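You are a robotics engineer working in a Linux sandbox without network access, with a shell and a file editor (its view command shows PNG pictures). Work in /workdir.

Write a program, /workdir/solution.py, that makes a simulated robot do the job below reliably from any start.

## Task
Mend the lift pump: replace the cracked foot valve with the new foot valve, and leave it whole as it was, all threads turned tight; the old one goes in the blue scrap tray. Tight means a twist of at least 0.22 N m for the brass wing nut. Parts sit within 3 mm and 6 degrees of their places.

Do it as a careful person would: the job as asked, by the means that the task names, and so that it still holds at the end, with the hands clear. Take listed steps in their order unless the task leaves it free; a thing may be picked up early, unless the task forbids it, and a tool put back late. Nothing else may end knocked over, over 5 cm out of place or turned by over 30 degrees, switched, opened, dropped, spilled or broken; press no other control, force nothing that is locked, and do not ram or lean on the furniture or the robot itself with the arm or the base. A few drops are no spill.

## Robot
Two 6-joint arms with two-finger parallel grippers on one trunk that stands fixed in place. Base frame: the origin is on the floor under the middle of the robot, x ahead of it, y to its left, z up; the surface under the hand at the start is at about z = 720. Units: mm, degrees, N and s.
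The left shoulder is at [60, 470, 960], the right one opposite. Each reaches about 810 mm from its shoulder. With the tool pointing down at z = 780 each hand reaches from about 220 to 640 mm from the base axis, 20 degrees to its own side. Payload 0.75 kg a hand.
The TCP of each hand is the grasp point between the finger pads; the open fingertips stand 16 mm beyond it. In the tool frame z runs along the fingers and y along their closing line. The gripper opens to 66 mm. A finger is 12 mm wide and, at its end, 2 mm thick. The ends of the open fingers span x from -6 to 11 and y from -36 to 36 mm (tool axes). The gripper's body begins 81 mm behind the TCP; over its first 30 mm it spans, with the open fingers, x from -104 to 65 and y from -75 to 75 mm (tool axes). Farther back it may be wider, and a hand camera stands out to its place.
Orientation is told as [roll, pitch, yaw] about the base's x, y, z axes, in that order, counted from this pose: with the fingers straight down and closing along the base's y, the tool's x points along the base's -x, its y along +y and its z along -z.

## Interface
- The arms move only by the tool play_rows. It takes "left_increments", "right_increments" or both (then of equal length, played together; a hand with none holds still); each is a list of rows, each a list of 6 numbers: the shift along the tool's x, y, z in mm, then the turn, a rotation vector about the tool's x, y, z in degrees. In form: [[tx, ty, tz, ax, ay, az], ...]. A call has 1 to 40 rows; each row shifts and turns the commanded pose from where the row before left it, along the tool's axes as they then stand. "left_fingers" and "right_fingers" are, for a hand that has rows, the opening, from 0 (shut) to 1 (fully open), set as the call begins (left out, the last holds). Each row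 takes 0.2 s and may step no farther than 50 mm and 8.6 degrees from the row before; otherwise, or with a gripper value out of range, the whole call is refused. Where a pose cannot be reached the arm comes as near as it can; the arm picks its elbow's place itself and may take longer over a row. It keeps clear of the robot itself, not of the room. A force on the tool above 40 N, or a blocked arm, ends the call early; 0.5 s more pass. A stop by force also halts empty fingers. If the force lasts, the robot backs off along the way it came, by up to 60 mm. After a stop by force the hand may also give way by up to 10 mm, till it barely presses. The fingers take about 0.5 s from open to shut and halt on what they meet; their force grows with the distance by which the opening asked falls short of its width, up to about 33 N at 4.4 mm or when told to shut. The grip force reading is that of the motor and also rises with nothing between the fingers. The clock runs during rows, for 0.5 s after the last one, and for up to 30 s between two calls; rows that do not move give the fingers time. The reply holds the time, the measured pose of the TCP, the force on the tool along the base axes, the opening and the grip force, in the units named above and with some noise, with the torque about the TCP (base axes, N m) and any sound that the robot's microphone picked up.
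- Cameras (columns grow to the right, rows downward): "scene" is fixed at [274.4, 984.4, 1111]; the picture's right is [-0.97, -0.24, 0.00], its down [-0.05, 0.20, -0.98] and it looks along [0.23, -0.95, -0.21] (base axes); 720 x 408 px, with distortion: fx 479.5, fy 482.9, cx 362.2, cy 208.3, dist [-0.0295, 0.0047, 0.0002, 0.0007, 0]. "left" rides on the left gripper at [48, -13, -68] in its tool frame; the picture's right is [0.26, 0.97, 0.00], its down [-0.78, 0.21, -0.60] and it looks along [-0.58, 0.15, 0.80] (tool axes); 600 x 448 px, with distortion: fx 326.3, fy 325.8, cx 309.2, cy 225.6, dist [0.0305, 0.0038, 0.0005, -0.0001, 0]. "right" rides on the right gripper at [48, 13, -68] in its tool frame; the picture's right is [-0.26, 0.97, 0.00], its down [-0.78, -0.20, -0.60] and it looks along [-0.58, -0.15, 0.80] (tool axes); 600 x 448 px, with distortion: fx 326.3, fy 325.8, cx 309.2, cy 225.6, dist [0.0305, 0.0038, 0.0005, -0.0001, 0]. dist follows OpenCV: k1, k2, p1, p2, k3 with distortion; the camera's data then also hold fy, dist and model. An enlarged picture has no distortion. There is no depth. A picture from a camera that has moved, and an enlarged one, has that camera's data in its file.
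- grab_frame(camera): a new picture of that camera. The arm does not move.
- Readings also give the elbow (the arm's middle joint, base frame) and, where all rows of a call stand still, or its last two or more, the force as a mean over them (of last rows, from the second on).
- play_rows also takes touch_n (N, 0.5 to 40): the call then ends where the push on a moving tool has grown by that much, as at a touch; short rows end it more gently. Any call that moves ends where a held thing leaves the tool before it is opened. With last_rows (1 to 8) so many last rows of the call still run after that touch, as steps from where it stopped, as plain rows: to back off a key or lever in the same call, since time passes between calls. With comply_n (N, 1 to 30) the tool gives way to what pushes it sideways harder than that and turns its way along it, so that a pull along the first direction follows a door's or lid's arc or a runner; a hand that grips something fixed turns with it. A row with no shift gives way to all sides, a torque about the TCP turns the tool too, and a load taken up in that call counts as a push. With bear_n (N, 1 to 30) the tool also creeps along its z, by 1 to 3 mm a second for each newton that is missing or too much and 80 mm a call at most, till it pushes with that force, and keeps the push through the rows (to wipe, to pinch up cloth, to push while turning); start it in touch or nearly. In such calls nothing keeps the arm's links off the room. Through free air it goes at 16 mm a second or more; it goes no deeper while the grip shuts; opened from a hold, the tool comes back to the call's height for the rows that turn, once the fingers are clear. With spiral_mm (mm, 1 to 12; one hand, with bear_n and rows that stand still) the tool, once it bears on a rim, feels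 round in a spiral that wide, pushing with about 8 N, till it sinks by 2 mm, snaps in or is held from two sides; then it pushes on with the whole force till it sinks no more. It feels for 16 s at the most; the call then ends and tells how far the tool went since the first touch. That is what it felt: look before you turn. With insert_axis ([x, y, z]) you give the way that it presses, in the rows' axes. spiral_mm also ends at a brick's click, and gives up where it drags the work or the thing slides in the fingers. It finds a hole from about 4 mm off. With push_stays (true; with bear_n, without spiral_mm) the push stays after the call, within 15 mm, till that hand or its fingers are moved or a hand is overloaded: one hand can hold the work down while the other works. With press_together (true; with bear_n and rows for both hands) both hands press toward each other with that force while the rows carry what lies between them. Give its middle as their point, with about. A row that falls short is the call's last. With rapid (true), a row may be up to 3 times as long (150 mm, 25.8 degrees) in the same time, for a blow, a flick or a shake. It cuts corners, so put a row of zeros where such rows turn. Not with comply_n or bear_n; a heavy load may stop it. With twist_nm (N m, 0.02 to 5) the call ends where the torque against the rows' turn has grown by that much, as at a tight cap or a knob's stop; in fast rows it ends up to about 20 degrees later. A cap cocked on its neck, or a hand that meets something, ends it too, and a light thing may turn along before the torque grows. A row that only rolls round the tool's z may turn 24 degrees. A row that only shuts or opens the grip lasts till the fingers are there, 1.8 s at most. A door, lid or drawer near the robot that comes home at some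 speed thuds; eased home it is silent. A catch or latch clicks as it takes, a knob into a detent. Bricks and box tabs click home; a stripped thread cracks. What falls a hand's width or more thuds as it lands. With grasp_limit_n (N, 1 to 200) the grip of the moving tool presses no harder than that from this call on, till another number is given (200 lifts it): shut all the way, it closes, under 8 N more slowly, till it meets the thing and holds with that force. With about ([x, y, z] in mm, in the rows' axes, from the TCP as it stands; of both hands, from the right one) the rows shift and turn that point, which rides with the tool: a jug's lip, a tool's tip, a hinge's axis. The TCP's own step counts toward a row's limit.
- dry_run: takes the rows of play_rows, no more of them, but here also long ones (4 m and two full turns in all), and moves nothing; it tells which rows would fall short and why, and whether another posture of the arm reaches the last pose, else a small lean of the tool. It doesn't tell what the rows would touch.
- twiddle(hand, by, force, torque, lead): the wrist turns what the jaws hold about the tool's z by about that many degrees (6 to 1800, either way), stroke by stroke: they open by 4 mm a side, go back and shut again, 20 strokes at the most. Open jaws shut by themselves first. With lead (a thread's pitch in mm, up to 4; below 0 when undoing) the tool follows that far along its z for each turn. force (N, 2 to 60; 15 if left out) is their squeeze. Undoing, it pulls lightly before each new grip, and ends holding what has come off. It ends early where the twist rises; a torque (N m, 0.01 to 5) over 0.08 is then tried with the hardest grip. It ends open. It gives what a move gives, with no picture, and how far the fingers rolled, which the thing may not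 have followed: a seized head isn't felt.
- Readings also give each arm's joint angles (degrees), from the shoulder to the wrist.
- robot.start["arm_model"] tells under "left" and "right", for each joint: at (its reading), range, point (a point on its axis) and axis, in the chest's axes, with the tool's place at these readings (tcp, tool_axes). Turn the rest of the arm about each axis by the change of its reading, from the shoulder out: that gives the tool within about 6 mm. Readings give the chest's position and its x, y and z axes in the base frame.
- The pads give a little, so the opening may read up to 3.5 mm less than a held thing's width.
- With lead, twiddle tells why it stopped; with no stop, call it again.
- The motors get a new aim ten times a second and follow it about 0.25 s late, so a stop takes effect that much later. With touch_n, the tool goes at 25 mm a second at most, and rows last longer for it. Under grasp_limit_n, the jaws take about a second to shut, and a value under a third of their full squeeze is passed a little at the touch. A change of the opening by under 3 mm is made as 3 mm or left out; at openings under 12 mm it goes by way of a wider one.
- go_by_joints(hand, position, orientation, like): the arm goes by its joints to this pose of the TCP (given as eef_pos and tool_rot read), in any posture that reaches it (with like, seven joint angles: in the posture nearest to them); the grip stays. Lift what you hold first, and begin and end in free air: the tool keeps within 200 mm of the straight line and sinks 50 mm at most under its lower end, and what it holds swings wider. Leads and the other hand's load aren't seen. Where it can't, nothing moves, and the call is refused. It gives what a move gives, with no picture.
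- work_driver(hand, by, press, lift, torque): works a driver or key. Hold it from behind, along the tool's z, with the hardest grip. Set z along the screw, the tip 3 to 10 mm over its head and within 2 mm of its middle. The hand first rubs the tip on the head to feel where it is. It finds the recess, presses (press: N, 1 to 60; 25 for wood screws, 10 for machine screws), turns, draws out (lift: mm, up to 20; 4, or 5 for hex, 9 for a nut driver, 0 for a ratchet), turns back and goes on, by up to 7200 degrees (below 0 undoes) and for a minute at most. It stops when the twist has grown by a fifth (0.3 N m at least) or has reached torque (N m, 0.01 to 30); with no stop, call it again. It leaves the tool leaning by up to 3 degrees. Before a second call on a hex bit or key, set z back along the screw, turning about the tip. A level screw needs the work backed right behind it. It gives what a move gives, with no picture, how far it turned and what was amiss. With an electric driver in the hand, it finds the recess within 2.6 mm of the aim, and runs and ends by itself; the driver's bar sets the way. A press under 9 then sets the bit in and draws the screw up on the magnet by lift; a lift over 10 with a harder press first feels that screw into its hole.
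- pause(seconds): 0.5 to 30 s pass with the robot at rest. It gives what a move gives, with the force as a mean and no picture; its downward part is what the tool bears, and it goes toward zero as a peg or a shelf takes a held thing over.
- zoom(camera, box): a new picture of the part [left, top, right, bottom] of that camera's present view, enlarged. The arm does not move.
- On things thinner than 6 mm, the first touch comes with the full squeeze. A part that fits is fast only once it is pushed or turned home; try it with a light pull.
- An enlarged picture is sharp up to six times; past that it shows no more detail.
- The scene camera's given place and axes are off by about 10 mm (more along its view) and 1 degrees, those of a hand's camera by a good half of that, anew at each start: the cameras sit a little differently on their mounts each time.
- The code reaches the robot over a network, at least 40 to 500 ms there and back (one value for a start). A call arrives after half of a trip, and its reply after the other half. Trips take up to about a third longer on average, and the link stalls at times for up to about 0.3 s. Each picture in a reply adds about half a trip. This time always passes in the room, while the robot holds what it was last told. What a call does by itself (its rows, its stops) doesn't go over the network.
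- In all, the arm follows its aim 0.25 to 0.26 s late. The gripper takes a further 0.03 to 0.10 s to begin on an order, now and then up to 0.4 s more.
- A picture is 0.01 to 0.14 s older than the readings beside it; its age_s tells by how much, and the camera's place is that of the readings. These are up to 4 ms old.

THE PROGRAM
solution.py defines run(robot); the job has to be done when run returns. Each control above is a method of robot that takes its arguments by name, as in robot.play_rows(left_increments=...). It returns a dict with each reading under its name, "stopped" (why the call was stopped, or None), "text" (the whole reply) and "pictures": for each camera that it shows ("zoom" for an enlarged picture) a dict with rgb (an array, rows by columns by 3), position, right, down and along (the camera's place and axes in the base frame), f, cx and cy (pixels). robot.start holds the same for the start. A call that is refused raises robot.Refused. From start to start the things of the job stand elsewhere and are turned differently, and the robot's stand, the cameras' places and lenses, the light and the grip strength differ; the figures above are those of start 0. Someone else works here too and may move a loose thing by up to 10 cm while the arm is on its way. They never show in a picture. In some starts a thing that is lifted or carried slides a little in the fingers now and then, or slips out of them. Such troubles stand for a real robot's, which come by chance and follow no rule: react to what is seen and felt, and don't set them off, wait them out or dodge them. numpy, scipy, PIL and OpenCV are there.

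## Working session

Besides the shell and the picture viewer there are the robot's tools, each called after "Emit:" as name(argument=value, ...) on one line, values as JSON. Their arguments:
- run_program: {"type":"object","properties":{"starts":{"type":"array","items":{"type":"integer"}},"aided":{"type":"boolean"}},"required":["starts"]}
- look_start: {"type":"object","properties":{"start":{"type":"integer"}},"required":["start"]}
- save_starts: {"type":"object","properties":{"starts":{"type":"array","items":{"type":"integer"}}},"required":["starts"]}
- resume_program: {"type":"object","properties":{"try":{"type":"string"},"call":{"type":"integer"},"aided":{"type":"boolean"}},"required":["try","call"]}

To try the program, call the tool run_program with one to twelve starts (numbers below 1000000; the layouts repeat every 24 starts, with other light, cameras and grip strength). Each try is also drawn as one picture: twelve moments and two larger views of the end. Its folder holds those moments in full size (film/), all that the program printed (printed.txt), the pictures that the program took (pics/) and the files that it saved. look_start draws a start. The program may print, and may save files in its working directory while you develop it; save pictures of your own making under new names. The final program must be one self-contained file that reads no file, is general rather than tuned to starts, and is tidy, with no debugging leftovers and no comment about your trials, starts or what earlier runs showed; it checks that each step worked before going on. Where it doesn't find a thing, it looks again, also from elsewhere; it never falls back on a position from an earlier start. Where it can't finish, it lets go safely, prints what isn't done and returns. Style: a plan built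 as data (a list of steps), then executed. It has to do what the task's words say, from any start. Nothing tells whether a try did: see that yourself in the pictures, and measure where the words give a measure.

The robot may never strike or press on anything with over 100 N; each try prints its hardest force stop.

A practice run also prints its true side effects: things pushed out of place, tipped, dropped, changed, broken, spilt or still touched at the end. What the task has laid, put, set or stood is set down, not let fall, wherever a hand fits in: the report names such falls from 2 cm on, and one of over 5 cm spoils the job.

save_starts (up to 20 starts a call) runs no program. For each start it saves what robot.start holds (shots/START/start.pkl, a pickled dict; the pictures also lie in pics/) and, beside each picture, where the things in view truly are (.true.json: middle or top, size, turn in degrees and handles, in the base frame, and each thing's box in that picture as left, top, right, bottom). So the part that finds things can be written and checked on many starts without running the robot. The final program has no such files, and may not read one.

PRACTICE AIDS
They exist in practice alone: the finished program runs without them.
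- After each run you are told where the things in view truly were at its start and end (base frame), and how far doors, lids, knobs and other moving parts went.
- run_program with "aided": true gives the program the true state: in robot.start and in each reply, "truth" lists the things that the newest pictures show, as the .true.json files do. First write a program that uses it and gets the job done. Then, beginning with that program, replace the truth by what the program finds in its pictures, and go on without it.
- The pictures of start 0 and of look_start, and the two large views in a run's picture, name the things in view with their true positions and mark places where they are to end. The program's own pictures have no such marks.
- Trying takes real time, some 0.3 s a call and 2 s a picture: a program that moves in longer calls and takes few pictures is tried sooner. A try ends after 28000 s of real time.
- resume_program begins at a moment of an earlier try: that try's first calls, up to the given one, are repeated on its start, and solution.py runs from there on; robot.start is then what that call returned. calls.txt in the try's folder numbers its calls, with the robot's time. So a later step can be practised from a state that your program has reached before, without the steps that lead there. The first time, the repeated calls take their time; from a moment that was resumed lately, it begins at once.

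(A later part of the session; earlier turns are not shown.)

```bash
cd /workdir && cat src/i_job.py
```

```text
# ---------------------------------------------------------------- the job

TIGHT_READING = 0.65  # N m at the wrist, its friction included: well over the 0.22 that a nut needs
BARREL_LIFT, BARREL_EXIT = 34.0, (-100, 0, 5)
NUTS = ("left nut", "right nut")


def start_looking(robot):
    """Finds the pump, whose spout is on the robot's side, and takes the nearer arm for the work."""
    arms = [Arm(robot, hand) for hand in ("left", "right")]
    for view, doubt in first_views(robot, arms):
        fit = find_pump(view, raised(view.given, -TABLE_Z), doubt, (500, 0), 550, range(-90, 91, 45))
        if fit:
            break
    else:
        raise Trouble("the pump is nowhere to be seen")
    arm, idle = sorted(arms, key=lambda a: norm(a.shoulder[:2] - fit.pump[:2, 3]))
    if abs(idle.tool[1, 3] - idle.shoulder[1]) > 100:
        idle.move(hand_at(380, idle.shoulder[1], max(idle.tool[2, 3] - TIP[2], 300), 0))
    arm.calibration = Calibration(arm.chain, raised(fit.pump, TABLE_Z), arm.given_mount, np.eye(6))
    return arm


def first_views(robot, arms):
    """Pictures of the table, from more and more places, with how far off each camera may be."""
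    scene, hand = [10, 10, 12, 1, 1, 1], [10, 10, 10, 3, 3, 3]
    yield View(robot.start["pictures"]["scene"]), scene
    yield View(robot.grab_frame(camera="scene")["pictures"]["scene"]), scene
    for share in (0.7, 0.35, 1.0):
        for arm in arms:
            arm.move(hand_at(330, share * arm.shoulder[1], 330, 0))
            yield arm.picture()[0], hand


class Job(Rescuer):
    """The steps of the repair. Each raises Trouble unless it has worked."""

    def measure_pump(self):
        """Learns where the camera sits on the hand, and where the hand truly is, from all sides of the pump."""
        arm, bench = self.arm, self.bench
        for x, y, yaw in ((-150, 0, 0), (-130, 130, -60), (-130, -130, 60), (-220, 0, 0)):
            arm.move(hand_at(x, y, 280, yaw), opening=FULL_OPENING)
            shots = [(arm.picture(), arm.opening)]
            arm.grip(24)
            shots.append((arm.picture(), arm.opening))
            arm.grip(FULL_OPENING)
            mount = find_mount([(shot[0], opening) for shot, opening in shots], arm.given_mount)
            (view, q), _ = shots[0]
            fit = mount and find_pump(view, arm.calibration.tool(q) @ mount[0], [4, 4, 4, 3, 3, 3], (0, 0), 250, (0, -25, 25))
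            if fit:
                break
        else:
            raise Trouble("the hand's camera does not find the pump")
        arm.calibration = Calibration(arm.chain, inv(arm.calibration.stand()) @ fit.pump, *mount)
        good = "base" in bench.look(self.anchors(), shot=(view, q), eye=inv(fit.pump) @ fit.camera)
        for x, y, tips, yaw in ((-60, 130, 225, -75), (-90, -110, 225, 75), (-120, 0, 190, 0)):
            bench.travel(hand_at(x, y, tips, yaw))
            good += "base" in bench.look(self.anchors(), 12)
        if good < 3:
            raise Trouble("the pictures of the pump do not agree")

    def take_off(self, name, loosen):
        """Frees a part from the pump, unless it is free already, and stands it on the table."""
        if self.held != name and not self.is_loose(name):
            loosen(self, name)
        self.park(name)

    def pull_off(self, knob):
        """The knob is a push fit: it draws the plunger up to the head, then comes off."""
        arm, bench = self.arm, self.bench
        self.reach_for(knob, rise=SEATS[knob][2, 3] + PLUNGER_STROKE + 32 - bench.where(knob)[2, 3])
        self.hold(knob)
        start = raised(arm.tool, SEATS[knob][2, 3] - bench.where(knob)[2, 3])
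        bench.put("plunger", raised(SEATS["plunger"], PLUNGER_STROKE))
        arm.load = 4.0
        arm.feel(raised(start, PLUNGER_STROKE))
        arm.load = 0.0
        for pull in (15, 20, 25, 30, 34):
            if arm.bear(pull, 5, start) or arm.tool[2, 3] > start[2, 3] + PLUNGER_STROKE + 12:
                break
        if arm.tool[2, 3] < start[2, 3] + PLUNGER_STROKE + 8:
            bench.put(knob, raised(SEATS[knob], PLUNGER_STROKE))
            raise Trouble("the knob does not come off")
        arm.move(raised(start, PLUNGER_STROKE + 32))
        self.check_hold()

    def lower_plunger(self):
        """Pushes the plunger down by its rod, harder and harder, till it stands on the foot valve."""
        arm, bench, seat = self.arm, self.bench, SEATS["plunger"]
        for _ in range(4):
            self.reach_for("plunger", [seat], 0)
            bottom = raised(arm.tool, seat[2, 3] - bench.where("plunger")[2, 3])
            arm.load = -4.0
            arm.feel(bottom, speed=25)
            arm.load = 0.0
            for force in (8, 12, 16, 20, 24):
                before = arm.tool[2, 3]
                arm.bear(-force, over=bottom)
                if arm.tool[2, 3] < bottom[2, 3] + 1 and arm.tool[2, 3] > before - 1:
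                    break
            bench.put("plunger", raised(seat, max(0, arm.tool[2, 3] - bottom[2, 3])))
            self.back_off()
            if self.is_home("plunger"):
                return
        raise Trouble("the plunger does not go down")

    def nut_grasp(self, nut, way):
        """The grasp across a nut's wings that leaves the wrist most room to turn this way, leant if it is far off."""
        arm, there = self.arm, self.bench.where(nut)
        for grip in (GRIPS["nut"], LEANING_ON_NUT):
            tools = [arm.within_reach(there @ hand_at(0, 0, grip.tips, yaw, 0, grip.forward)) for yaw in grip.yaws]
            tool = min((T for T in tools if abs(arm.roll_at(T)) < arm.ROLL), key=lambda T: way * arm.roll_at(T))
            if not leans(tool):
                break
        over_head = apply(tool, TIP)[2] - SEATS[nut][2, 3]
        return grip, inv(there) @ raised(tool, max(0, (5 if leans(tool) else 6.2) - over_head))

    def grip_nut(self, nut, way):
        """Takes a nut anew for a stroke this way. Upright fingers just roll back round it; leaning ones are lifted."""
        grip, grasp = self.nut_grasp(nut, way)
        off = norm(gap(self.arm.tool, self.bench.where(nut) @ grasp)[:3])
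        if not (off < 14 and grip == GRIPS["nut"] and self.rolls_back(nut, way)):
            if off < 28:
                self.back_off()
            self.close_in(nut, lambda: self.nut_grasp(nut, way))
        self.shut_on(nut)

    def rolls_back(self, nut, way):
        """Opens the fingers and rolls them back round the nut. Tells whether that went freely."""
        arm, bench = self.arm, self.bench
        arm.relax()
        arm.grip(GRIPS["nut"].opening)
        for first in (True, False):
            goal = bench.where(nut) @ self.nut_grasp(nut, way)[1]
            angle = arm.roll_at(goal) - arm.roll_at(arm.tool)
            if abs(angle) > 6:
                arm.touch_up(goal @ upright(0, 0, 0, angle))
                if arm.roll(angle, twist_nm=0.3):
                    return False
            if first and not self.sight(nut):
                return False
        arm.touch_up(goal)
        return True

    def angle_to(self, nut, height):
        """How far a nut has to turn on its thread to get to a height."""
        return (height - self.bench.where(nut)[2, 3]) / PITCH * 360

    def turn(self, nut, angle, **options):
        """Turns the gripped nut by this angle, or as far as the wrist can. Gives why it stopped, if it did.

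        Leaning fingers would climb up the nut as it turns, so they bear down on it.
        """
        arm, bench = self.arm, self.bench
        if leans(arm.tool):
            arm.bear(-3, 1)
        if arm.opening < self.grip.width / 2:
            raise Trouble(f"the fingers slid off the {nut}")
        before, there = arm.q[5], bench.where(nut)
        stopped = arm.roll(np.clip(angle, -arm.ROLL - before, arm.ROLL - before), **options)
        done = arm.q[5] - before
        height = np.clip(there[2, 3] + PITCH * done / 360, SEATS[nut][2, 3], THREAD_TOP)
        bench.put(nut, upright(*SEATS[nut][:2, 3], height, yaw_of(there) + done))
        return stopped

    def comes_off(self, nut):
        """Tries a light pull on the gripped nut, and lifts it away if it keeps following."""
        arm, bench = self.arm, self.bench
        arm.relax()
        tool, there = arm.tool, bench.where(nut)
        for rise in (4, 11):
            arm.bear(9 if leans(tool) else 7)
            if arm.tool[2, 3] < tool[2, 3] + rise:
                arm.relax()
                return False
        bench.put(nut, arm.tool @ inv(tool) @ there)
        self.hold(nut)
        arm.feel(raised(tool, 30))
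        return True

    def unscrew(self, nut):
        """Turns a nut till a pull takes it off. Leaning fingers, which would cock a free nut, try it more often."""
        arm = self.arm
        for stroke in range(40):
            if stroke == 0 or arm.q[5] > arm.ROLL - 20:
                self.grip_nut(nut, 1)
            self.turn(nut, max(self.angle_to(nut, THREAD_TOP) - 150, 45) if leans(arm.tool) else 360)
            if self.angle_to(nut, THREAD_TOP) < 430 and self.comes_off(nut):
                return self.check_hold()
        raise Trouble(f"the {nut} does not come off")

    def lift_out(self, barrel):
        """Lifts the barrel till its head is off the tie rods, then draws it out between them."""
        arm, bench = self.arm, self.bench
        for name in ("head", "plunger"):
            bench.put(name, bench.where(barrel) @ ON_BARREL[name], barrel)
        self.reach_for(barrel, rise=BARREL_LIFT)
        self.hold(barrel)
        goal = arm.tool
        for _ in range(3):
            goal[2, 3] = arm.tool[2, 3] + SEATS[barrel][2, 3] + BARREL_LIFT - bench.where(barrel)[2, 3]
            arm.feel(goal)
            arm.touch_up(goal)
            self.check_hold()
            if bench.where("head")[2, 3] > ROD_TOP + 7:
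                return arm.move(shifted(arm.tool, BARREL_EXIT), speed=80)
        raise Trouble("the barrel does not come up")

    def is_scrapped(self):
        there = self.bench.where("old valve")
        return self.held != "old valve" and self.bench.over_tray(middle_of("old valve", there)) and there[2, 3] < 35

    def scrap_old_valve(self):
        bench, name = self.bench, "old valve"
        if self.held != name:
            if self.is_scrapped() and not self.is_handy(name):
                return
            self.find("tray")
        self.pick_up(name)
        for _ in range(5):
            tray = bench.where("tray")
            places = [T for x in (0, -6, 6) for y in (0, -15, 15) for T in any_way_round(tray @ upright(x, y, TRAY_FLOOR))[::3]]
            place = self.easiest(name, places, strain=0.3)
            bench.travel(self.tool_for(name, raised(place, 90)))
            self.locate("tray")
            if norm(gap(tray, bench.where("tray"))[:2]) < 12:
                break
        else:
            raise Trouble("the hand could not be lined up with the tray")
        self.set_down(name, bench.where("tray") @ inv(tray) @ place)
        self.locate(name)
        if not self.is_scrapped():
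            raise Trouble("the old valve is not in the tray")

    def fit_in(self, name, hover, force, within):
        """Takes a round part, lines it up this high over its seat, and lowers it in."""
        arm, bench = self.arm, self.bench
        self.pick_up(name, any_way_round(SEATS[name]))
        seat = self.easiest(name, any_way_round(raised(SEATS[name], hover + 10))) @ pose((0, 0, -hover - 10))
        bench.travel(self.tool_for(name, raised(seat, hover + 10)))
        for _ in range(4):
            self.line_up(name, raised(seat, hover), 1.1, self.anchors())
            over = arm.tool
            if self.insert(name, seat, force, within):
                bench.put(name, bench.where(name))
                return self.back_off()
            arm.feel(over)
        raise Trouble(f"the {name} does not go into its place")

    def seat_new_valve(self):
        self.fit_in("new valve", 18, 4, 2.5)
        if not self.is_home("new valve"):
            raise Trouble("the new valve is not in its seat")

    def head_is_threaded(self):
        """Whether both ears of the head are down over the tie rods, not hanging on their ends."""
        if "head" not in self.bench.look({"head": HANGING}, 5):
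            raise Trouble("the head is not seen")
        return apply(self.bench.where("head"), [(0, side * ROD_Y, 0) for side in SIDES])[:, 2].max() < ROD_TOP - 2

    def thread_head(self):
        """Lowers the barrel till the head that rides on it has taken both tie rods."""
        arm, bench = self.arm, self.bench
        for _ in range(5):
            self.line_up("head", upright(0, 0, ROD_TOP + 6), 0.8)
            over, riding = arm.tool, bench.places["head"]
            arm.feel(raised(over, ROD_TOP - 6 - bench.where("head")[2, 3]), speed=20)
            for radius in (2.0, 3.5, None):
                if self.head_is_threaded():
                    return
                if radius:
                    arm.rub(radius)
            arm.feel(over)
            bench.places["head"] = riding
        raise Trouble("the head does not go over the tie rods")

    def seat_barrel(self):
        arm, bench, name = self.arm, self.bench, "barrel"
        if self.held != name and not self.is_loose(name):
            self.lift_out(name)
        self.pick_up(name, [SEATS[name]], BARREL_LIFT)
        over = raised(SEATS["head"], BARREL_LIFT)
        bench.travel(shifted(self.tool_for("head", over), BARREL_EXIT))
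        self.check_hold()
        arm.move(raised(self.tool_for("head", over), 5), speed=60)
        self.thread_head()
        for force in (6, 10, 16, 24):
            arm.feel(self.tool_for(name, raised(SEATS[name], 12)), speed=20)
            if self.insert(name, SEATS[name], force, 2.5) and abs(yaw_of(bench.where(name))) < 3:
                break
        else:
            raise Trouble("the barrel does not go into its seat")
        for part in ("head", name):
            bench.put(part, bench.where(part))
        bench.put("plunger", SEATS["plunger"])
        self.back_off()
        if not (self.is_home("head") and self.is_home(name)):
            raise Trouble("the barrel and its head are not down")

    def start_nut(self, nut):
        """Sets a nut on its tie rod and turns it till the thread holds."""
        arm, bench = self.arm, self.bench
        if self.held != nut and not self.is_loose(nut):
            self.unscrew(nut)
        ways = any_way_round(upright(*SEATS[nut][:2, 3], THREAD_TOP))
        self.pick_up(nut, ways[::3], 25)
        start = self.easiest(nut, [T for T in ways if -10 < arm.roll_at(self.tool_for(nut, T)) < 160])
        bench.travel(self.tool_for(nut, raised(start, 25)))
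        for _ in range(5):
            self.line_up(nut, raised(start, 8), 1.0, self.anchors())
            over = arm.tool
            if not self.insert(nut, start, 6, 1.3):
                arm.feel(raised(over, 4))
                continue
            self.turn(nut, -80 if leans(arm.tool) else -180)
            if not self.comes_off(nut):
                return
        raise Trouble(f"the {nut} does not take its thread")

    def run_down(self, nut):
        """Runs a nut down to just over the head, which one tight nut alone would tip."""
        stopped = None
        for _ in range(20):
            self.grip_nut(nut, -1)
            angle = self.angle_to(nut, SEATS[nut][2, 3] + 0.15)
            if angle > (-300 if stopped else -70):
                return self.back_off()
            stopped = self.turn(nut, angle, twist_nm=0.25)
        raise Trouble(f"the {nut} does not run down")

    def is_tight(self, nut):
        """Turns the gripped nut on in small steps till the wrist feels the full twist."""
        for _ in range(20):
            if abs(self.arm.reading("wrist_torque")[2]) > TIGHT_READING:
                return True
            self.turn(nut, -4)
        return False

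    def tighten(self, nut):
        for _ in range(20):
            self.grip_nut(nut, -1)
            near = self.bench.where(nut)[2, 3] < SEATS[nut][2, 3] + 2
            if self.turn(nut, -360, step=10 if near else 23, twist_nm=0.25) and self.is_tight(nut):
                break
        else:
            raise Trouble(f"the {nut} does not get tight")
        self.back_off()
        if not self.is_home(nut, 1.5):
            raise Trouble(f"the {nut} is tight but not down")

    def put_knob_on(self):
        self.arm.heard.clear()
        if self.held == "knob" or self.is_loose("knob"):
            self.fit_in("knob", 23, 8, 8)

    def press_knob(self):
        """Presses on the knob with shut fingertips, harder and harder, till it snaps home."""
        arm, bench = self.arm, self.bench
        tip = bench.where("knob")[2, 3] + SKINS["knob"][:, 2].max()
        top = arm.within_reach(hand_at(0, 0, tip, yaw_of(arm.tool), forward=TIP[0]))
        bench.travel(raised(top, 12), 0)
        self.adjust(raised(top, 8), 1.5, "knob")
        arm.feel(top, speed=20)
        for force in (8, 14, 20, 26, 31, 35):
            if any("snap" in sound for sound in arm.heard) or arm.bear(-force, 4, top):
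                break
        arm.relax()
        arm.move(raised(top, 30), speed=60)
        arm.grip(FULL_OPENING)
        if not self.is_home("knob"):
            raise Trouble("the knob is not home")

    def check_tray(self):
        for name in ("tray", "old valve"):
            self.find(name)
        if not self.is_scrapped():
            self.scrap_old_valve()

    def inspect(self):
        """Looks the pump over from three sides, and leaves the hand clear of all."""
        bench, parts = self.bench, ["barrel", "head", "knob", *NUTS]
        seen = set()
        for x, y, yaw in ((-90, -110, 60), (-60, 130, -75), (-130, 0, 0)):
            bench.travel(hand_at(x, y, 250, yaw))
            seen |= set(bench.look({name: ON_ROD if name in NUTS else SHIFTED for name in parts}))
        for name in parts:
            if name not in seen or not self.in_seat(name, 3):
                raise Trouble(f"the {name} is not in its place")

    def let_go(self):
        """Leaves the hand empty and clear when the job cannot be finished."""
        if self.held and self.arm.opening > 3:
            self.lay_aside()
        else:
            self.back_off()
        self.bench.travel(hand_at(-130, 0, 250, 0))


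PLAN = [
    ("measure the pump", Job.measure_pump),
    ("find the new valve", Job.find, "new valve"),
    ("find the tray", Job.find, "tray"),
    ("pull the knob off", Job.take_off, "knob", Job.pull_off),
    ("push the plunger down", Job.lower_plunger),
    ("unscrew the left wing nut", Job.take_off, "left nut", Job.unscrew),
    ("unscrew the right wing nut", Job.take_off, "right nut", Job.unscrew),
    ("lift off the barrel with its head and plunger", Job.take_off, "barrel", Job.lift_out),
    ("lay the cracked valve in the tray", Job.scrap_old_valve),
    ("seat the new valve", Job.seat_new_valve),
    ("put the barrel back with its head and plunger", Job.seat_barrel),
    ("start the left wing nut", Job.start_nut, "left nut"),
    ("run the left wing nut down", Job.run_down, "left nut"),
    ("start the right wing nut", Job.start_nut, "right nut"),
    ("screw the right wing nut tight", Job.tighten, "right nut"),
    ("screw the left wing nut tight", Job.tighten, "left nut"),
    ("try the right wing nut again", Job.tighten, "right nut"),
    ("put the knob on the plunger", Job.put_knob_on),
    ("press the knob home", Job.press_knob),
    ("see that the cracked valve lies in the tray", Job.check_tray),
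    ("look the pump over", Job.inspect),
]
TRIES = 6


def attempt(job, step, things, refused):
    """Tries a step till it works. Gives the last trouble if it never does."""
    trouble = None
    for number in range(TRIES):
        try:
            if trouble:
                job.recover(trouble, afresh=number % 2 == 0)
            step(job, *things)
            return None
        except (Trouble, refused) as error:
            trouble = error
            print(f"  {trouble}")
    return trouble


def run(robot):
    try:
        job = Job(start_looking(robot))
    except (Trouble, robot.Refused) as trouble:
        return print(f"Nothing is done: {trouble}.")
    for number, (words, step, *things) in enumerate(PLAN):
        print(words)
        trouble = attempt(job, step, things, robot.Refused)
        if trouble:
            attempt(job, Job.let_go, (), robot.Refused)
            return print(f"Stopped: {trouble}. Not done: {'; '.join(words for words, *_ in PLAN[number:])}.")
    print("The pump is mended and the cracked valve lies in the tray.")
```

```bash
cd /workdir && cat dev.py hooks.py scen.py plan.py rp.py mk.sh sm.sh ln.sh st.sh pm.py ed.py
```

```text
# development helpers: logging proxy, overlays
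import pickle, os, sys, time
OUT=open('log.txt','w') if os.getcwd()!='/workdir' else sys.stdout
def log(*a):
    print(*[np.round(x,2) if isinstance(x,(np.ndarray,float,np.floating)) else x for x in a],file=OUT,flush=True)
np.set_printoptions(suppress=True,linewidth=200,precision=2)
class Proxy:
    def __init__(s,robot): s.pump=None; s.r=robot; s.start=robot.start; s.Refused=robot.Refused; s.n=0; s.truth={}; s.calls=[]; s.see(robot.start)
    def see(s,r):
        for t in r.get('truth') or []:
            if 'centre' in t: s.truth.setdefault(t['name'],[]).append(t)
    def __getattr__(s,name):
        def f(**k):
            r=getattr(s.r,name)(**k); s.n+=1; s.truth={} if r.get('truth') else s.truth; s.see(r)

            extra=[l for l in r['text'].split('\n') if not l.startswith(('left_','right_','chest','clock','left joints','right joints','taken'))]
            if extra and name!='zoom': log(f'   [{s.n}] {name}:',' | '.join(extra))
            return r
        return f
def draw(fit,s=1):
    l=fit.outline; im=cv2.resize(l.view.rgb[...,::-1],None,fx=s,fy=s,interpolation=cv2.INTER_CUBIC)
    for u,ok in zip(l.view.project(l.placed(fit.bodies)),fit.hits):
        cv2.circle(im,tuple(np.round(((u+.5)*s-.5)*16).astype(int)),12,(255,255,0) if ok else (255,0,255),-1,cv2.LINE_AA,4)
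    return im
def wire(view,bodies,s=2,im=None):
    if im is None: im=cv2.resize(view.rgb[...,::-1],None,fx=s,fy=s,interpolation=cv2.INTER_CUBIC)
    for hulls,T in bodies:
        o=inv(T)[:3,3]
        for h in hulls:
            a,b=h.points[h.outline(o).T]
            if not len(a) or h.paint==DARK: continue
            P=np.vstack([p+(q-p)*np.linspace(0,1,2+int(np.linalg.norm(q-p)*1.0))[:,None] for p,q in zip(a,b)])
            C=apply(T,P);d=np.linalg.norm(C,axis=1);k=cast(bodies,C/d[:,None])[0]>d-0.7
            for u in view.project(C[k&(C[:,2]>10)]):
                if abs(u).max()<3000: cv2.circle(im,tuple(np.round(((u+.5)*s-.5)*16).astype(int)),8,(255,255,0),-1,cv2.LINE_AA,4)
    return im
def szoom(robot,P,half,name,cam=None):
    c=cam or robot.start['pictures']['scene'];d=np.array(P)-c['position'];z=d@c['along'];u=c['cx']+c['f']*(d@c['right'])/z;v=c['cy']+c['f']*(d@c['down'])/z;h=half*c['f']/z
    r=robot.zoom(camera='scene',box=[int(max(0,u-h*1.76)),int(max(0,v-h)),int(min(720,u+h*1.76)),int(min(408,v+h))])
    cv2.imwrite(f'z{robot.n:04d}_{name}.png',r['pictures']['zoom']['rgb'][...,::-1]);return r

# ---- dev hooks
import traceback
PUMP=[None]
def truth_now(job,only=None,near=None):
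    r=job.arm.robot
    for n,ts in r.truth.items():
        for t in ts:
            if r.pump is None and n=='pump head': r.pump=upright(*t['centre'][:2],720,t['yaw']+90)
    if r.pump is None: return
    for n,ts in r.truth.items():
        if any(w in n for w in only or ('pump','valve','wing','tray')):
            for t in ts:
                p=apply(inv(r.pump),t['centre'])
                if near is None or len(ts)==1 or norm(p[:2]-near[:2,3])<60: log('        truth',n,p[:2],'z',np.array(t['foot_top_z'])-720,'yaw',wrap(t['yaw']+90-yaw_of(r.pump)),'tilt',t['tilt'])
_play=Arm.play
def play(a,aims,opening=None,**o):
    s=_play(a,aims,opening,**o);T=a.tool;who='<'.join(f.name for f in traceback.extract_stack()[-5:-1][::-1] if f.name not in('follow','play','run','attempt','<module>'))
    log(f'[{a.robot.n}] t={a.reply["clock"]:.0f}',who,'tips',apply(T,(0,0,16)),'yaw',round(yaw_of(T)),'q6',round(a.q[5]),'lean',round(lean_of(T),1),'lag',a.aim-a.q,'F',np.round(a.reading('ft_force')).astype(int),'Tz',a.reading('wrist_torque')[2],'w',a.opening,*([s] if s else []))
    return s
Arm.play=play
_fit=Bench.fit
def fit_(b,*a,**k):
    f=_fit(b,*a,**k);b._fits.append(f);return f
_look=Bench.look
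def look(b,loose,error=4.0,guesses=({},),shot=None,eye=None):
    shot=shot or b.arm.picture();cal=b.arm.calibration;x0=cal.camera(shot[1]);b._fits=[]
    who=traceback.extract_stack()[-2].name;b.arm.robot.looks=getattr(b.arm.robot,'__dict__').get('looks',0)+1
    if RECORD and (not any(s is ON_ROD for s in loose.values()) or b.arm.robot.looks%4==0):
        v=shot[0];names={id(globals()[k]):k for k in ('SEATED','SHIFTED','ON_ROD','SLIDING','ON_TABLE','RIDING','HANGING','IN_HAND') if k in globals()}
        pickle.dump(dict(bench=_plain(b),arm=_plain(b.arm),png=cv2.imencode('.png',v.rgb)[1],focal=v.focal,centre=v.centre,q=shot[1],loose={k:names.get(id(s),s) for k,s in loose.items()},error=error,guesses=guesses,eye=eye,who=who,truth=b.arm.robot.truth,pump=b.arm.robot.pump),open(f'look{b.arm.robot.n:04d}_{b.arm.robot.looks}.pkl','wb'))
    t=time.process_time()
    seen=_look(b,loose,error,guesses,shot,eye);fits=b._fits;b._fits=[]
    first=max([f for f in fits if f.names[0]==fits[0].names[0]],key=lambda f:f.merit(f.own[f.names[0]])+3*(f is fits[0]));n=b.arm.robot.n;who='<'.join(f.name for f in traceback.extract_stack()[-6:-1][::-1] if f.name[0]!='<')
    log(f'[{n}] LOOK',who,seen,'cam',six(inv(x0)@cal.camera(shot[1])),{m:first.count(i) for i,m in enumerate(first.names)},f'{time.process_time()-t:.1f}s')
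    for m in list(loose)[:2 if b.riders(HAND) else 1]:
        if m in seen: log('       ',m,np.r_[b.where(m)[:3,3],yaw_of(b.where(m))],'tilt',round(tilt_of(b.where(m))),b.where(m)[:2,2]*57.3,*(['hold',b.places[m][:3,3],b.places[m][:2,2]*57.3] if b.carriers.get(m)==HAND else []))
    if loose: truth_now(b,[kind_of(m) for m in [list(loose)[0],*b.riders(list(loose)[0])]],b.where(list(loose)[0]) if list(loose)[0] in b.places else None)
    tag=f'{n:04d}_{(list(loose) or ["base"])[0].replace(" ","")}'
    cv2.imwrite(f'f{tag}.jpg',draw(first),[1,88])
    return seen
Bench.fit,Bench.look=fit_,look
def _plain(o):
    if isinstance(o,Proxy): return ('@robot',)
    if isinstance(o,Grip): return ('@grip',*o)
    if type(o).__name__ in ('Bench','Arm','Chain','Calibration','Job'): return ('@obj',type(o).__name__,{k:_plain(v) for k,v in o.__dict__.items() if not(k=='arm' and type(o).__name__=='Bench')})
    if isinstance(o,dict): return {k:_plain(v) for k,v in o.items() if k!='pictures'}
    return o
def _live(o,robot):
    if isinstance(o,tuple) and len(o) and isinstance(o[0],str) and o[0]=='@robot': return robot
    if isinstance(o,tuple) and len(o) and isinstance(o[0],str) and o[0]=='@grip': return Grip(*o[1:])
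    if isinstance(o,tuple) and len(o) and isinstance(o[0],str) and o[0]=='@obj':
        x=object.__new__(globals()[o[1]]);x.__dict__.update({k:_live(v,robot) for k,v in o[2].items()});return x
    if isinstance(o,dict): return {k:_live(v,robot) for k,v in o.items()}
    return o
def ckpt(job,name):
    r=job.arm.robot
    pickle.dump((_plain(job),r.n,r.start['pictures']['scene'],r.pump),open(f'ck_{name}.pkl','wb'));log('CKPT',name,'call',r.n)
def restore(robot,path):
    d,n,scene,pump=pickle.load(open(path,'rb'));robot=Proxy(robot);robot.n=n;robot.pump=pump
    robot.start=dict(robot.start);robot.start['pictures']={**(robot.start.get('pictures') or {}),'scene':scene}
    job=_live(d,robot);job.bench.arm=job.arm
    return job
def peek(job,P,half,name):
    return szoom(job.arm.robot,apply(inv(job.arm.calibration.stand()),P),half,name)
def peek_hand(job,half,name,up=80):
    r=job.arm.robot;v=View(r.start['pictures']['scene']);T=job.arm.tool
    if not hasattr(job,'_fix'):
        f=find_pump(v,raised(v.given,-720),[10,10,12,1,1,1],(500,0),550,range(0,360,45));job._fix=inv(f.pump)@f.camera@inv(v.given)
    P=apply(inv(job._fix),T[:3,3]+[0,0,up]);z=View(szoom(r,P,half,name)['pictures']['zoom']);C=inv(job._fix@z.given)
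    pickle.dump(dict(rgb=z.rgb,focal=z.focal,centre=z.centre,C=C,tool=T,opening=job.arm.opening),open(f'hand{r.n:04d}.pkl','wb'))
def dev_run(robot,path=None,first=0,last=99,tries=6,plan=None):
    t0=time.time()
    job=restore(robot,path) if path else Job(start_looking(Proxy(robot)))
    for i,(words,step,*things) in list(enumerate(plan or PLAN))[first:last+1]:
        ckpt(job,i);log('=====',i,words,f'real {time.time()-t0:.0f}')
        for k in range(tries):
            try:
                if k: job.recover(trouble,k%2==0)
                step(job,*things);break
            except Exception as e:
                trouble=e;log('TROUBLE',i,repr(e));log(traceback.format_exc());print('trouble',i,e);ckpt(job,f'fail{i}_{k}')
                try: peek(job,job.arm.tool[:3,3]*[1,1,0]+[0,0,110],170,'trouble')
                except Exception: pass
                if not isinstance(e,Trouble): return job
        else: print('failed',i,words);return job
    ckpt(job,i+1);log(f'real {time.time()-t0:.0f}');print('done');return job
START=int(os.getcwd().split('start')[-1]) if 'start' in os.getcwd() else 0
RECORD=True
def dropper(name,x,y,h,lean=0):
    done=[]
    def step(job):
        if not done:
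            job.pick_up(name)
            T=job.easiest(name,[T for T in [upright(x,y,h,yaw)@pose(turn=(0,lean,0)) for yaw in range(0,360,20)] if job.arm.can_take(job.tool_for(name,T))])
            job.bench.travel(job.tool_for(name,T));done.append(1)
            job.arm.play([job.arm.aim]*6,66);raise Slip('dev drop')
        job.park(name);log('STOOD',name);truth_now(job,[kind_of(name)])
    return (f'drop {name} {x} {y} {h} {lean}',step)
def drops(name,n,seed):
    r=np.random.default_rng(seed);out=[]
    for k in range(n):
        x,y=[(-110,r.uniform(-120,120)),(r.uniform(-60,0),r.choice([-1,1])*r.uniform(75,130)),(-150,r.uniform(-100,100))][k%3]
        out.append(dropper(name,round(x),round(y),round(r.uniform(60,170)) if k%3!=1 else 190,round(r.uniform(-30,30)) if k%3!=1 else 0))
    return out
def low_drops(name,n,seed):
    r=np.random.default_rng(seed)
    return [dropper(name,round(r.uniform(-170,-120)),round(r.uniform(-100,100)),round(r.uniform(18,45)),round(r.choice([-1,1])*r.uniform(35,48))) for k in range(n)]
def rod_drops(name,n,seed):
    r=np.random.default_rng(seed);S=SEATS[name][:3,3];top={'nut':168,'knob':196,'valve':55}[kind_of(name)]
    return [dropper(name,round(S[0]+r.normal(0,2+3*(k%2))),round(S[1]+r.normal(0,2+4*(k%2))-8*(k%2)*np.sign(S[1])),round(top+r.uniform(0,28))) for k in range(n)]
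def barrel_drop(x,y,h,yaw=0):
    done=[]
    def step(job):
        if not done:
            name='barrel'
            if job.held != name and not job.is_loose(name): job.lift_out(name)
            job.pick_up(name,[SEATS[name]],BARREL_LIFT)
            over=upright(x,y,h+100,yaw)
            if abs(x)<60:
                job.bench.travel(shifted(job.tool_for('head',over),BARREL_EXIT));job.check_hold()
                job.arm.move(raised(job.tool_for('head',over),5),speed=60);job.line_up('head',over,0.8)
            else: job.bench.travel(job.tool_for('head',over))
            done.append(1)
            job.arm.play([job.arm.aim]*6,66);raise Slip('dev drop')
        job.seat_barrel()
    return (f'drop barrel {x} {y} {h} {yaw}',step)
def exit_drop(x,h=34):
    def step(job):
        arm,bench=job.arm,job.bench;barrel='barrel'
        for name in ("head", "plunger"):
            bench.put(name, bench.where(barrel) @ inv(SEATS[barrel]) @ SEATS[name], barrel)
        job.reach_for(barrel, rise=BARREL_LIFT);job.hold(barrel);goal=raised(arm.tool,h)
        arm.feel(goal);arm.touch_up(goal);job.check_hold();ckpt(job,'up')
        if x: arm.move(shifted(arm.tool,(x,0,-x/20)),speed=80)
        arm.play([arm.aim]*4,66);ckpt(job,'dropped')
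        job.back_off();arm.picture();truth_now(job);peek(job,(-70,0,70),170,'dropped')
    return (f'exit drop {x}',step)
def staged(words,stage,*a):
    done=[]
    def step(job):
        if not done:
            done.append(1);e=stage(job,*a);raise e
        job.take_off('barrel',Job.lift_out);peek(job,job.bench.where('barrel')[:3,3]+[0,0,80],170,'after')
    return (f'{words} {a}',step)
def let_slip(job):
    arm=job.arm;arm.play([arm.aim]*2,66);arm.play([arm.aim]*3,0);return Slip('staged')
def s_exit(job,x,h=34):
    arm,bench=job.arm,job.bench;barrel='barrel'
    for name in ("head", "plunger"): bench.put(name, bench.where(barrel) @ ON_BARREL[name], barrel)
    job.reach_for(barrel, rise=BARREL_LIFT);job.hold(barrel);goal=raised(arm.tool,h)
    arm.feel(goal);arm.touch_up(goal);job.check_hold()
    if x: arm.move(shifted(arm.tool,(x,0,-x/20)),speed=80)
    return let_slip(job)
def s_table(job,x,y,h,tilt=0,heading=0):
    arm,bench=job.arm,job.bench;job.pick_up('barrel');T=bench.where('barrel')
    if x is None: x,y=T[:2,3]
    bench.travel(job.tool_for('barrel',upright(x,y,h,heading)@pose(turn=(0,tilt,0))@upright(0,0,0,yaw_of(T)-heading)))
    return let_slip(job)
def s_head(job,up,dx=0,then=0):
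    arm,bench=job.arm,job.bench;barrel='barrel'
    if not job.head_rides():
        for name in ("head", "plunger"): bench.put(name, bench.where(barrel) @ ON_BARREL[name], barrel)
    job.close_in(barrel,lambda:job.upright_grasp(barrel,rise=BARREL_LIFT));job.hold(barrel);arm.load=0
    g=raised(arm.tool,25);arm.move(g,speed=40);arm.touch_up(g);arm.grip(0);arm.load=1.5;arm.feel(raised(g,up))
    if dx: arm.feel(shifted(g,(dx,0,up)))
    if then: arm.feel(shifted(g,(dx,0,up+25)));arm.move(shifted(g,(-then,0,up+25)))
    return Trouble('staged')
def run(robot):
    E,T,Hd=(lambda *a:staged('exit',s_exit,*a)),(lambda *a:staged('table',s_table,*a)),(lambda *a:staged('head',s_head,*a))
    S={101:[E(-62),T(None,0,28)],102:[E(-88),Hd(8)],104:[E(-50),Hd(40,-20,100)],105:[E(-12),T(None,0,50,25,180)],
       106:[E(-25),T(-150,0,79)],107:[Hd(9),T(-150,0,60,20,90)],108:[Hd(40,0,130),T(None,0,40,8,0)],109:[E(-100),T(None,0,36)],
       110:[E(-38),T(None,0,79)],111:[E(0),T(-150,0,50,25,270)]}
    dev_run(robot,plan=PLAN[:7]+S[START],tries=4)
# offline replay helpers
import sys,glob,pickle
src=open('/workdir/solution.py').read();exec(src)
RECORD=False
class FakeRobot:
    n=0;truth={};pump=None
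def load(f):
    r=pickle.load(open(f,'rb'));rob=FakeRobot();b=_live(r['bench'],rob);b.arm=_live(r['arm'],rob);rob.truth=r['truth'];rob.pump=r['pump']
    if not hasattr(b.arm.chain,'ranges'): b.arm.chain.ranges=np.array([[-175,175],[-104,70],[2,178],[-175,175],[-105,126],[-175,175.]])
    if not hasattr(b.arm.chain,'signs'): b.arm.chain.signs=np.ones(6)
    v=object.__new__(View);v.focal,v.centre=r['focal'],r['centre'];v.rgb=cv2.imdecode(r['png'],1);v.size=np.array(v.rgb.shape[1::-1])
    v.image=cv2.GaussianBlur(v.rgb.astype(np.float32),(0,0),.6);v.maps=paint_maps(v.image)
    j=Job(b.arm);j.bench=b;r['loose']={k:globals()[s] if isinstance(s,str) else s for k,s in r['loose'].items()}
    return j,(v,r['q']),r
Bench.look=_look;Bench.fit=_fit
def loadck(f):
    d,n,scene,pump=pickle.load(open(f,'rb'));job=_live(d,FakeRobot());job.bench.arm=job.arm;return job
#!/bin/bash
cd /workdir; ./build.sh "$(cat scen.py)
$(cat plan.py)"
#!/bin/bash
# summary of a run
for d in $(ls -d runs/$1_* | sort -V); do echo "== $d $(grep ===== $d/log.txt | tail -1) $(grep -c . $d/calls.txt) calls"; grep "TROUBLE\|heard\|left the tool;\|went since" $d/log.txt | grep -v "heard: pop$\|heard: snap$\|^\[" | cut -c1-150; done
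#!/bin/bash
# usage: ln.sh rundir a,b : compact log by line numbers
sed -n $2p runs/$1/log.txt | grep -v "^  File\|^    [a-z~_]\|^Traceback\|^$\|CKPT\|^<run\|^ *[~^]*$" | sed -E "s/ +/ /g; s/\[ /[/g; s/ \]/]/g; s/cam \[[^]]*\]//; s/'//g; s/<dev_run//; s/sight<locate<is_still_there<//" | ( [ -n "$LAG" ] && cat || sed -E 's/lag \[[^]]*\]//' ) | grep -v "the hardest at [0-9]* N$" | cut -c1-${W:-160}
#!/bin/bash
# usage: st.sh rundir step [first-trouble-only] : log of one step
n=$(grep -n "===== $2 " runs/$1/log.txt | head -1| cut -d: -f1); m=$(grep -n "${3:-===== $(($2+1)) }" runs/$1/log.txt | head -1| cut -d: -f1)
./ln.sh $1 $n,${m:-99999}
import sys,os,json,numpy as np
d='runs/'+sys.argv[1];a,b=int(sys.argv[2]),int(sys.argv[3])
calls=[l.split() for l in open(d+'/calls.txt')]
g=[c for c in calls if c[3] in('grab_frame','zoom')]
p=sorted((f for f in os.listdir(d+'/pics') if f.endswith('png') and not f.startswith('000')),key=lambda f:int(f.split('_')[0]))
out=[]
for c,f in zip(g,p):
    if a<=int(c[0])<=b:
        j=json.load(open(f'{d}/pics/{f[:-3]}json'));print(c[0],c[1],f,j['position'],j['along'],file=sys.stderr);out.append(f'{d}/pics/{f}')
print(' '.join(out))
def sub(path, old, new):
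    s=open(path).read()
    assert s.count(old)==1, (path, old, s.count(old))
    open(path,'w').write(s.replace(old,new))
def between(path, a, b, new):
    s=open(path).read()
    assert s.count(a)==1, (path,a,s.count(a))
    i=s.index(a); j=s.index(b,i) if b else len(s)
    open(path,'w').write(s[:i]+new+s[j:])
```

```bash
cd /workdir && ls runs | tail -12; ls runs/051_start107 | head -40; ls runs/051_start107 | wc -l; df -h . | tail -1
```

```text
050_start1030
050_start1031
051_start101
051_start102
051_start104
051_start105
051_start106
051_start107
051_start108
051_start109
051_start110
051_start111
calls.txt
ck_0.pkl
ck_1.pkl
ck_2.pkl
ck_3.pkl
ck_4.pkl
ck_5.pkl
ck_6.pkl
ck_7.pkl
ck_fail7_0.pkl
ck_fail7_1.pkl
ck_fail7_2.pkl
ck_fail7_3.pkl
f0005_head.jpg
f0007_head.jpg
f0009_head.jpg
f0011_head.jpg
f0013_newvalve.jpg
f0017_tray.jpg
f0019_knob.jpg
f0022_knob.jpg
f0028_knob.jpg
f0030_knob.jpg
f0036_knob.jpg
f0038_plunger.jpg
f0041_plunger.jpg
f0053_plunger.jpg
f0056_leftnut.jpg
f0058_leftnut.jpg
f0066_leftnut.jpg
f0074_leftnut.jpg
f0080_leftnut.jpg
f0086_leftnut.jpg
f0092_leftnut.jpg
f0098_leftnut.jpg
f0104_leftnut.jpg
f0110_leftnut.jpg
f0119_leftnut.jpg
f0128_leftnut.jpg
f0138_leftnut.jpg
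158
/dev/vda        252G   15G   67G  18% /
```

```bash
cd /workdir && W=190 ./st.sh 051_start107 7 | head -90
```

```text
===== 7 head (9,) real 572
[274] t=452 move<travel<close_in tips [0.63 0.32 183.95] yaw 61 q6 80 lean 0.4  F [11 -5 -1] Tz 0.12 w 65.8
[275] LOOK close_in<s_head [barrel, base]  {barrel: (54, 53), plunger: (28, 19), head: (172, 162), base: (145, 129)} 0.2s
 barrel [0.13 0.25 40.34 0.72] tilt 0 [-0.11 0.11]
 truth pump barrel [-23. 0.] z [40. 140.] yaw 0.0 tilt 0
 truth pump plunger [0. 0.] z [59. 190.] yaw 2.0 tilt 0
 truth pump head [0. 0.] z [140. 164.] yaw 1.0 tilt 0
[276] t=455 settle<adjust<close_in tips [0.53 2.23 161.34] yaw 61 q6 79 lean 0.6  F [1 -1 3] Tz 0.12 w 65.8
[277] LOOK close_in<s_head [barrel, base]  {barrel: (64, 62), plunger: (31, 26), head: (196, 191), base: (153, 134)} 0.2s
 barrel [0.19 0.05 40.25 0.68] tilt 0 [-0.15 0.26]
 truth pump barrel [-23. 0.] z [40. 140.] yaw 0.0 tilt 0
 truth pump plunger [0. 0.] z [59. 190.] yaw 2.0 tilt 0
 truth pump head [0. 0.] z [140. 164.] yaw 1.0 tilt 0
[278] t=458 feel<close_in<s_head tips [0.9 4.15 118.72] yaw 61 q6 79 lean 0.3  F [-1 0 1] Tz 0.03 w 65.8
[279] t=460 move<s_head<step tips [0.21 5.88 144.35] yaw 60 q6 79 lean 0.2  F [1 -1 -5] Tz 0.02 w 65.8
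[280] t=461 touch_up<s_head<step tips [2.64 5.15 146.85] yaw 60 q6 79 lean 0.3  F [-1 1 -3] Tz -0.07 w 65.8
[281] t=462 touch_up<s_head<step tips [2.71 3.61 146.36] yaw 60 q6 79 lean 0.5  F [1 0 0] Tz 0.06 w 65.8
[282] t=463 touch_up<s_head<step tips [1.33 4.04 145.77] yaw 60 q6 79 lean 0.3  F [1 0 2] Tz -0.06 w 65.8
[283] t=464 touch_up<s_head<step tips [1.78 3.82 145.78] yaw 60 q6 79 lean 0.4  F [1 -1 2] Tz -0.06 w 65.8
[284] t=465 touch_up<s_head<step tips [1.74 3.62 144.76] yaw 60 q6 79 lean 0.5  F [1 0 3] Tz -0.03 w 65.8
[285] t=466 grip<s_head<step tips [2. 3.3 144.56] yaw 60 q6 79 lean 0.5  F [3 -1 6] Tz 0.15 w 54.7
[286] t=467 feel<s_head<step tips [1.91 3.36 148.44] yaw 62 q6 80 lean 0.5  F [5 -3 -11] Tz 0.57 w 54.3
TROUBLE 7 Trouble(staged)
[288] LOOK has_only_head<recover<run [head, base]  {head: (216, 211), base: (145, 125)} 1.4s
 head [0.11 -0.23 143.89 -0.71] tilt 0 [-0.48 -0.07] hold [3.98 -0.06 20.75] [0.83 0.29]
 truth pump head [0. 0.] z [142. 168.] yaw -1.0 tilt 1
[289] LOOK sight<leave_head<recover<run [barrel, base]  {barrel: (67, 65), plunger: (32, 29), base: (145, 123)} 0.1s
 barrel [0.14 0.22 40.1 0.88] tilt 0 [-0.21 0.25]
 truth pump barrel [-23. 0.] z [40. 140.] yaw 0.0 tilt 0
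 truth pump plunger [0. 0.] z [59. 190.] yaw 1.0 tilt 0
[290] t=470 bear<relax<back_off<leave_head tips [2.18 3.15 148.73] yaw 62 q6 80 lean 0.6  F [2 0 -1] Tz 0.04 w 54.3
[291] t=472 grip<back_off<leave_head<recover tips [2. 2.6 148.75] yaw 62 q6 80 lean 0.7  F [1 0 0] Tz -0.09 w 66.0
[292] t=474 move<back_off<leave_head tips [2.39 1.64 201.3] yaw 62 q6 80 lean 1.0  F [1 0 -4] Tz -0.04 w 66.0
[293] t=477 move<travel<watch tips [-155.97 -89.5 229.01] yaw 30 q6 70 lean 0.7  F [7 -7 0] Tz 0.13 w 66.0
[294] LOOK spot<find<survey<gather [base]  {barrel: (51, 15), plunger: (6, 4), base: (315, 246)} 2.5s
 truth pump barrel [-23. 0.] z [40. 140.] yaw 0.0 tilt 0
 truth pump plunger [0. 0.] z [59. 190.] yaw 1.0 tilt 0
[295] t=482 move<travel<watch tips [-66.1 -38.67 230.56] yaw 30 q6 57 lean 0.2  F [-8 3 -2] Tz 0.06 w 66.0
[297] t=485 move<travel<watch tips [-135.65 79.19 231.43] yaw 30 q6 42 lean 0.7  F [9 -3 1] Tz 0.06 w 66.0
[299] t=488 move<travel<watch tips [-97.95 -169.32 223.16] yaw 0 q6 43 lean 0.8  F [-3 4 -1] Tz 0.06 w 66.0
[301] t=493 move<travel<watch tips [-284.55 39.88 230.52] yaw 0 q6 34 lean 0.6  F [5 -4 2] Tz 0.11 w 66.0
[302] LOOK spot<find<survey<gather [base]  {barrel: (59, 23), plunger: (26, 11), base: (277, 211)} 2.4s
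 truth pump barrel [-23. 0.] z [40. 140.] yaw 0.0 tilt 0
 truth pump plunger [0. 0.] z [59. 190.] yaw 1.0 tilt 0
[303] t=499 move<travel<watch tips [-50.22 -11.88 228.6] yaw 0 q6 23 lean 0.4  F [-9 2 -2] Tz 0.1 w 66.0
[305] t=503 move<travel<watch tips [-211.27 171.74 232.44] yaw 30 q6 23 lean 0.8  F [5 0 1] Tz 0.1 w 66.0
[307] t=507 move<travel<watch tips [-329.87 -61.94 225.43] yaw -30 q6 32 lean 0.8  F [0 0 3] Tz 0.11 w 66.0
[308] LOOK spot<find<survey<gather [barrel, base]  {barrel: (36, 23), plunger: (5, 0), base: (162, 137)} 2.4s
 barrel [111.99 7.23 0. 124.72] tilt 0 [0. 0.]
 truth pump barrel [-23. 0.] z [40. 140.] yaw 0.0 tilt 0
 truth pump plunger [0. 0.] z [59. 190.] yaw 1.0 tilt 0
[309] t=514 move<travel<watch tips [31.55 -75.49 229.89] yaw 45 q6 71 lean 0.8  F [-14 6 -2] Tz -0.08 w 66.0
[311] t=519 move<travel<watch tips [31.11 86.83 228.16] yaw -44 q6 -37 lean 0.7  F [13 -2 1] Tz 0.1 w 66.0
[312] LOOK spot<sight<survey<gather [base]  {barrel: (93, 11), plunger: (15, 13), base: (291, 193)} 3.4s
 truth pump barrel [-23. 0.] z [40. 140.] yaw 0.0 tilt 0
 truth pump plunger [0. 0.] z [59. 190.] yaw 1.0 tilt 0
[312] LOOK spot<sight<survey<gather [base]  {barrel: (73, 30), plunger: (2, 1), base: (233, 196)} 4.0s
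 truth pump barrel [-23. 0.] z [40. 140.] yaw 0.0 tilt 0
 truth pump plunger [0. 0.] z [59. 190.] yaw 1.0 tilt 0
[312] LOOK spot<sight<survey<gather [base]  {barrel: (79, 37), plunger: (0, 0), base: (230, 190)} 4.2s
 truth pump barrel [-23. 0.] z [40. 140.] yaw 0.0 tilt 0
 truth pump plunger [0. 0.] z [59. 190.] yaw 1.0 tilt 0
[312] LOOK spot<sight<survey<gather [base]  {barrel: (48, 16), plunger: (3, 2), base: (252, 196)} 3.8s
 truth pump barrel [-23. 0.] z [40. 140.] yaw 0.0 tilt 0
 truth pump plunger [0. 0.] z [59. 190.] yaw 1.0 tilt 0
[312] LOOK spot<sight<survey<gather [base]  {barrel: (92, 7), plunger: (15, 10), base: (269, 181)} 3.5s
 truth pump barrel [-23. 0.] z [40. 140.] yaw 0.0 tilt 0
 truth pump plunger [0. 0.] z [59. 190.] yaw 1.0 tilt 0
[312] LOOK spot<sight<survey<gather [base]  {barrel: (79, 38), plunger: (8, 0), base: (201, 177)} 4.7s
 truth pump barrel [-23. 0.] z [40. 140.] yaw 0.0 tilt 0
 truth pump plunger [0. 0.] z [59. 190.] yaw 1.0 tilt 0
TROUBLE 7 Trouble(the pictures of the barrel do not agree)
[314] t=544 bear<relax<back_off<free_hand tips [30.86 85.08 228.46] yaw -44 q6 -37 lean 1.2  F [8 -1 2] Tz -0.03 w 66.0
[315] t=545 grip<back_off<free_hand<recover tips [30.86 85.08 228.37] yaw -44 q6 -37 lean 1.2  F [9 0 2] Tz -0.01 w 66.0
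[316] t=547 move<back_off<free_hand tips [30.08 83.22 281.61] yaw -45 q6 -37 lean 1.8  F [-1 1 -4] Tz -0.1 w 66.0
[317] t=549 move<travel<watch tips [-45.72 94.14 229.81] yaw -30 q6 -22 lean 0.6  F [0 0 4] Tz -0.03 w 66.0
[318] LOOK spot<find<survey<gather [base]  {barrel: (41, 15), plunger: (1, 1), base: (278, 184)} 4.3s
 truth pump barrel [-23. 0.] z [40. 140.] yaw 0.0 tilt 0
 truth pump plunger [0. 0.] z [59. 190.] yaw 1.0 tilt 0
[318] LOOK spot<find<survey<gather [base]  {barrel: (48, 19), plunger: (11, 5), base: (295, 184)} 3.8s
 truth pump barrel [-23. 0.] z [40. 140.] yaw 0.0 tilt 0
 truth pump plunger [0. 0.] z [59. 190.] yaw 1.0 tilt 0
[319] t=560 move<travel<watch tips [-121.81 68.46 231.73] yaw -30 q6 -16 lean 0.8  F [10 -1 0] Tz -0.08 w 66.0
[320] LOOK spot<find<survey<gather [base]  {barrel: (49, 17), plunger: (6, 4), base: (330, 269)} 3.3s
 truth pump barrel [-23. 0.] z [40. 140.] yaw 0.0 tilt 0
 truth pump plunger [0. 0.] z [59. 190.] yaw 1.0 tilt 0
[320] LOOK spot<find<survey<gather [base]  {barrel: (78, 19), plunger: (8, 2), base: (313, 263)} 3.3s
 truth pump barrel [-23. 0.] z [40. 140.] yaw 0.0 tilt 0
 truth pump plunger [0. 0.] z [59. 190.] yaw 1.0 tilt 0
[321] t=569 move<travel<watch tips [-159.73 167.29 231.5] yaw 0 q6 -4 lean 0.4  F [7 -1 1] Tz -0.06 w 66.0
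```

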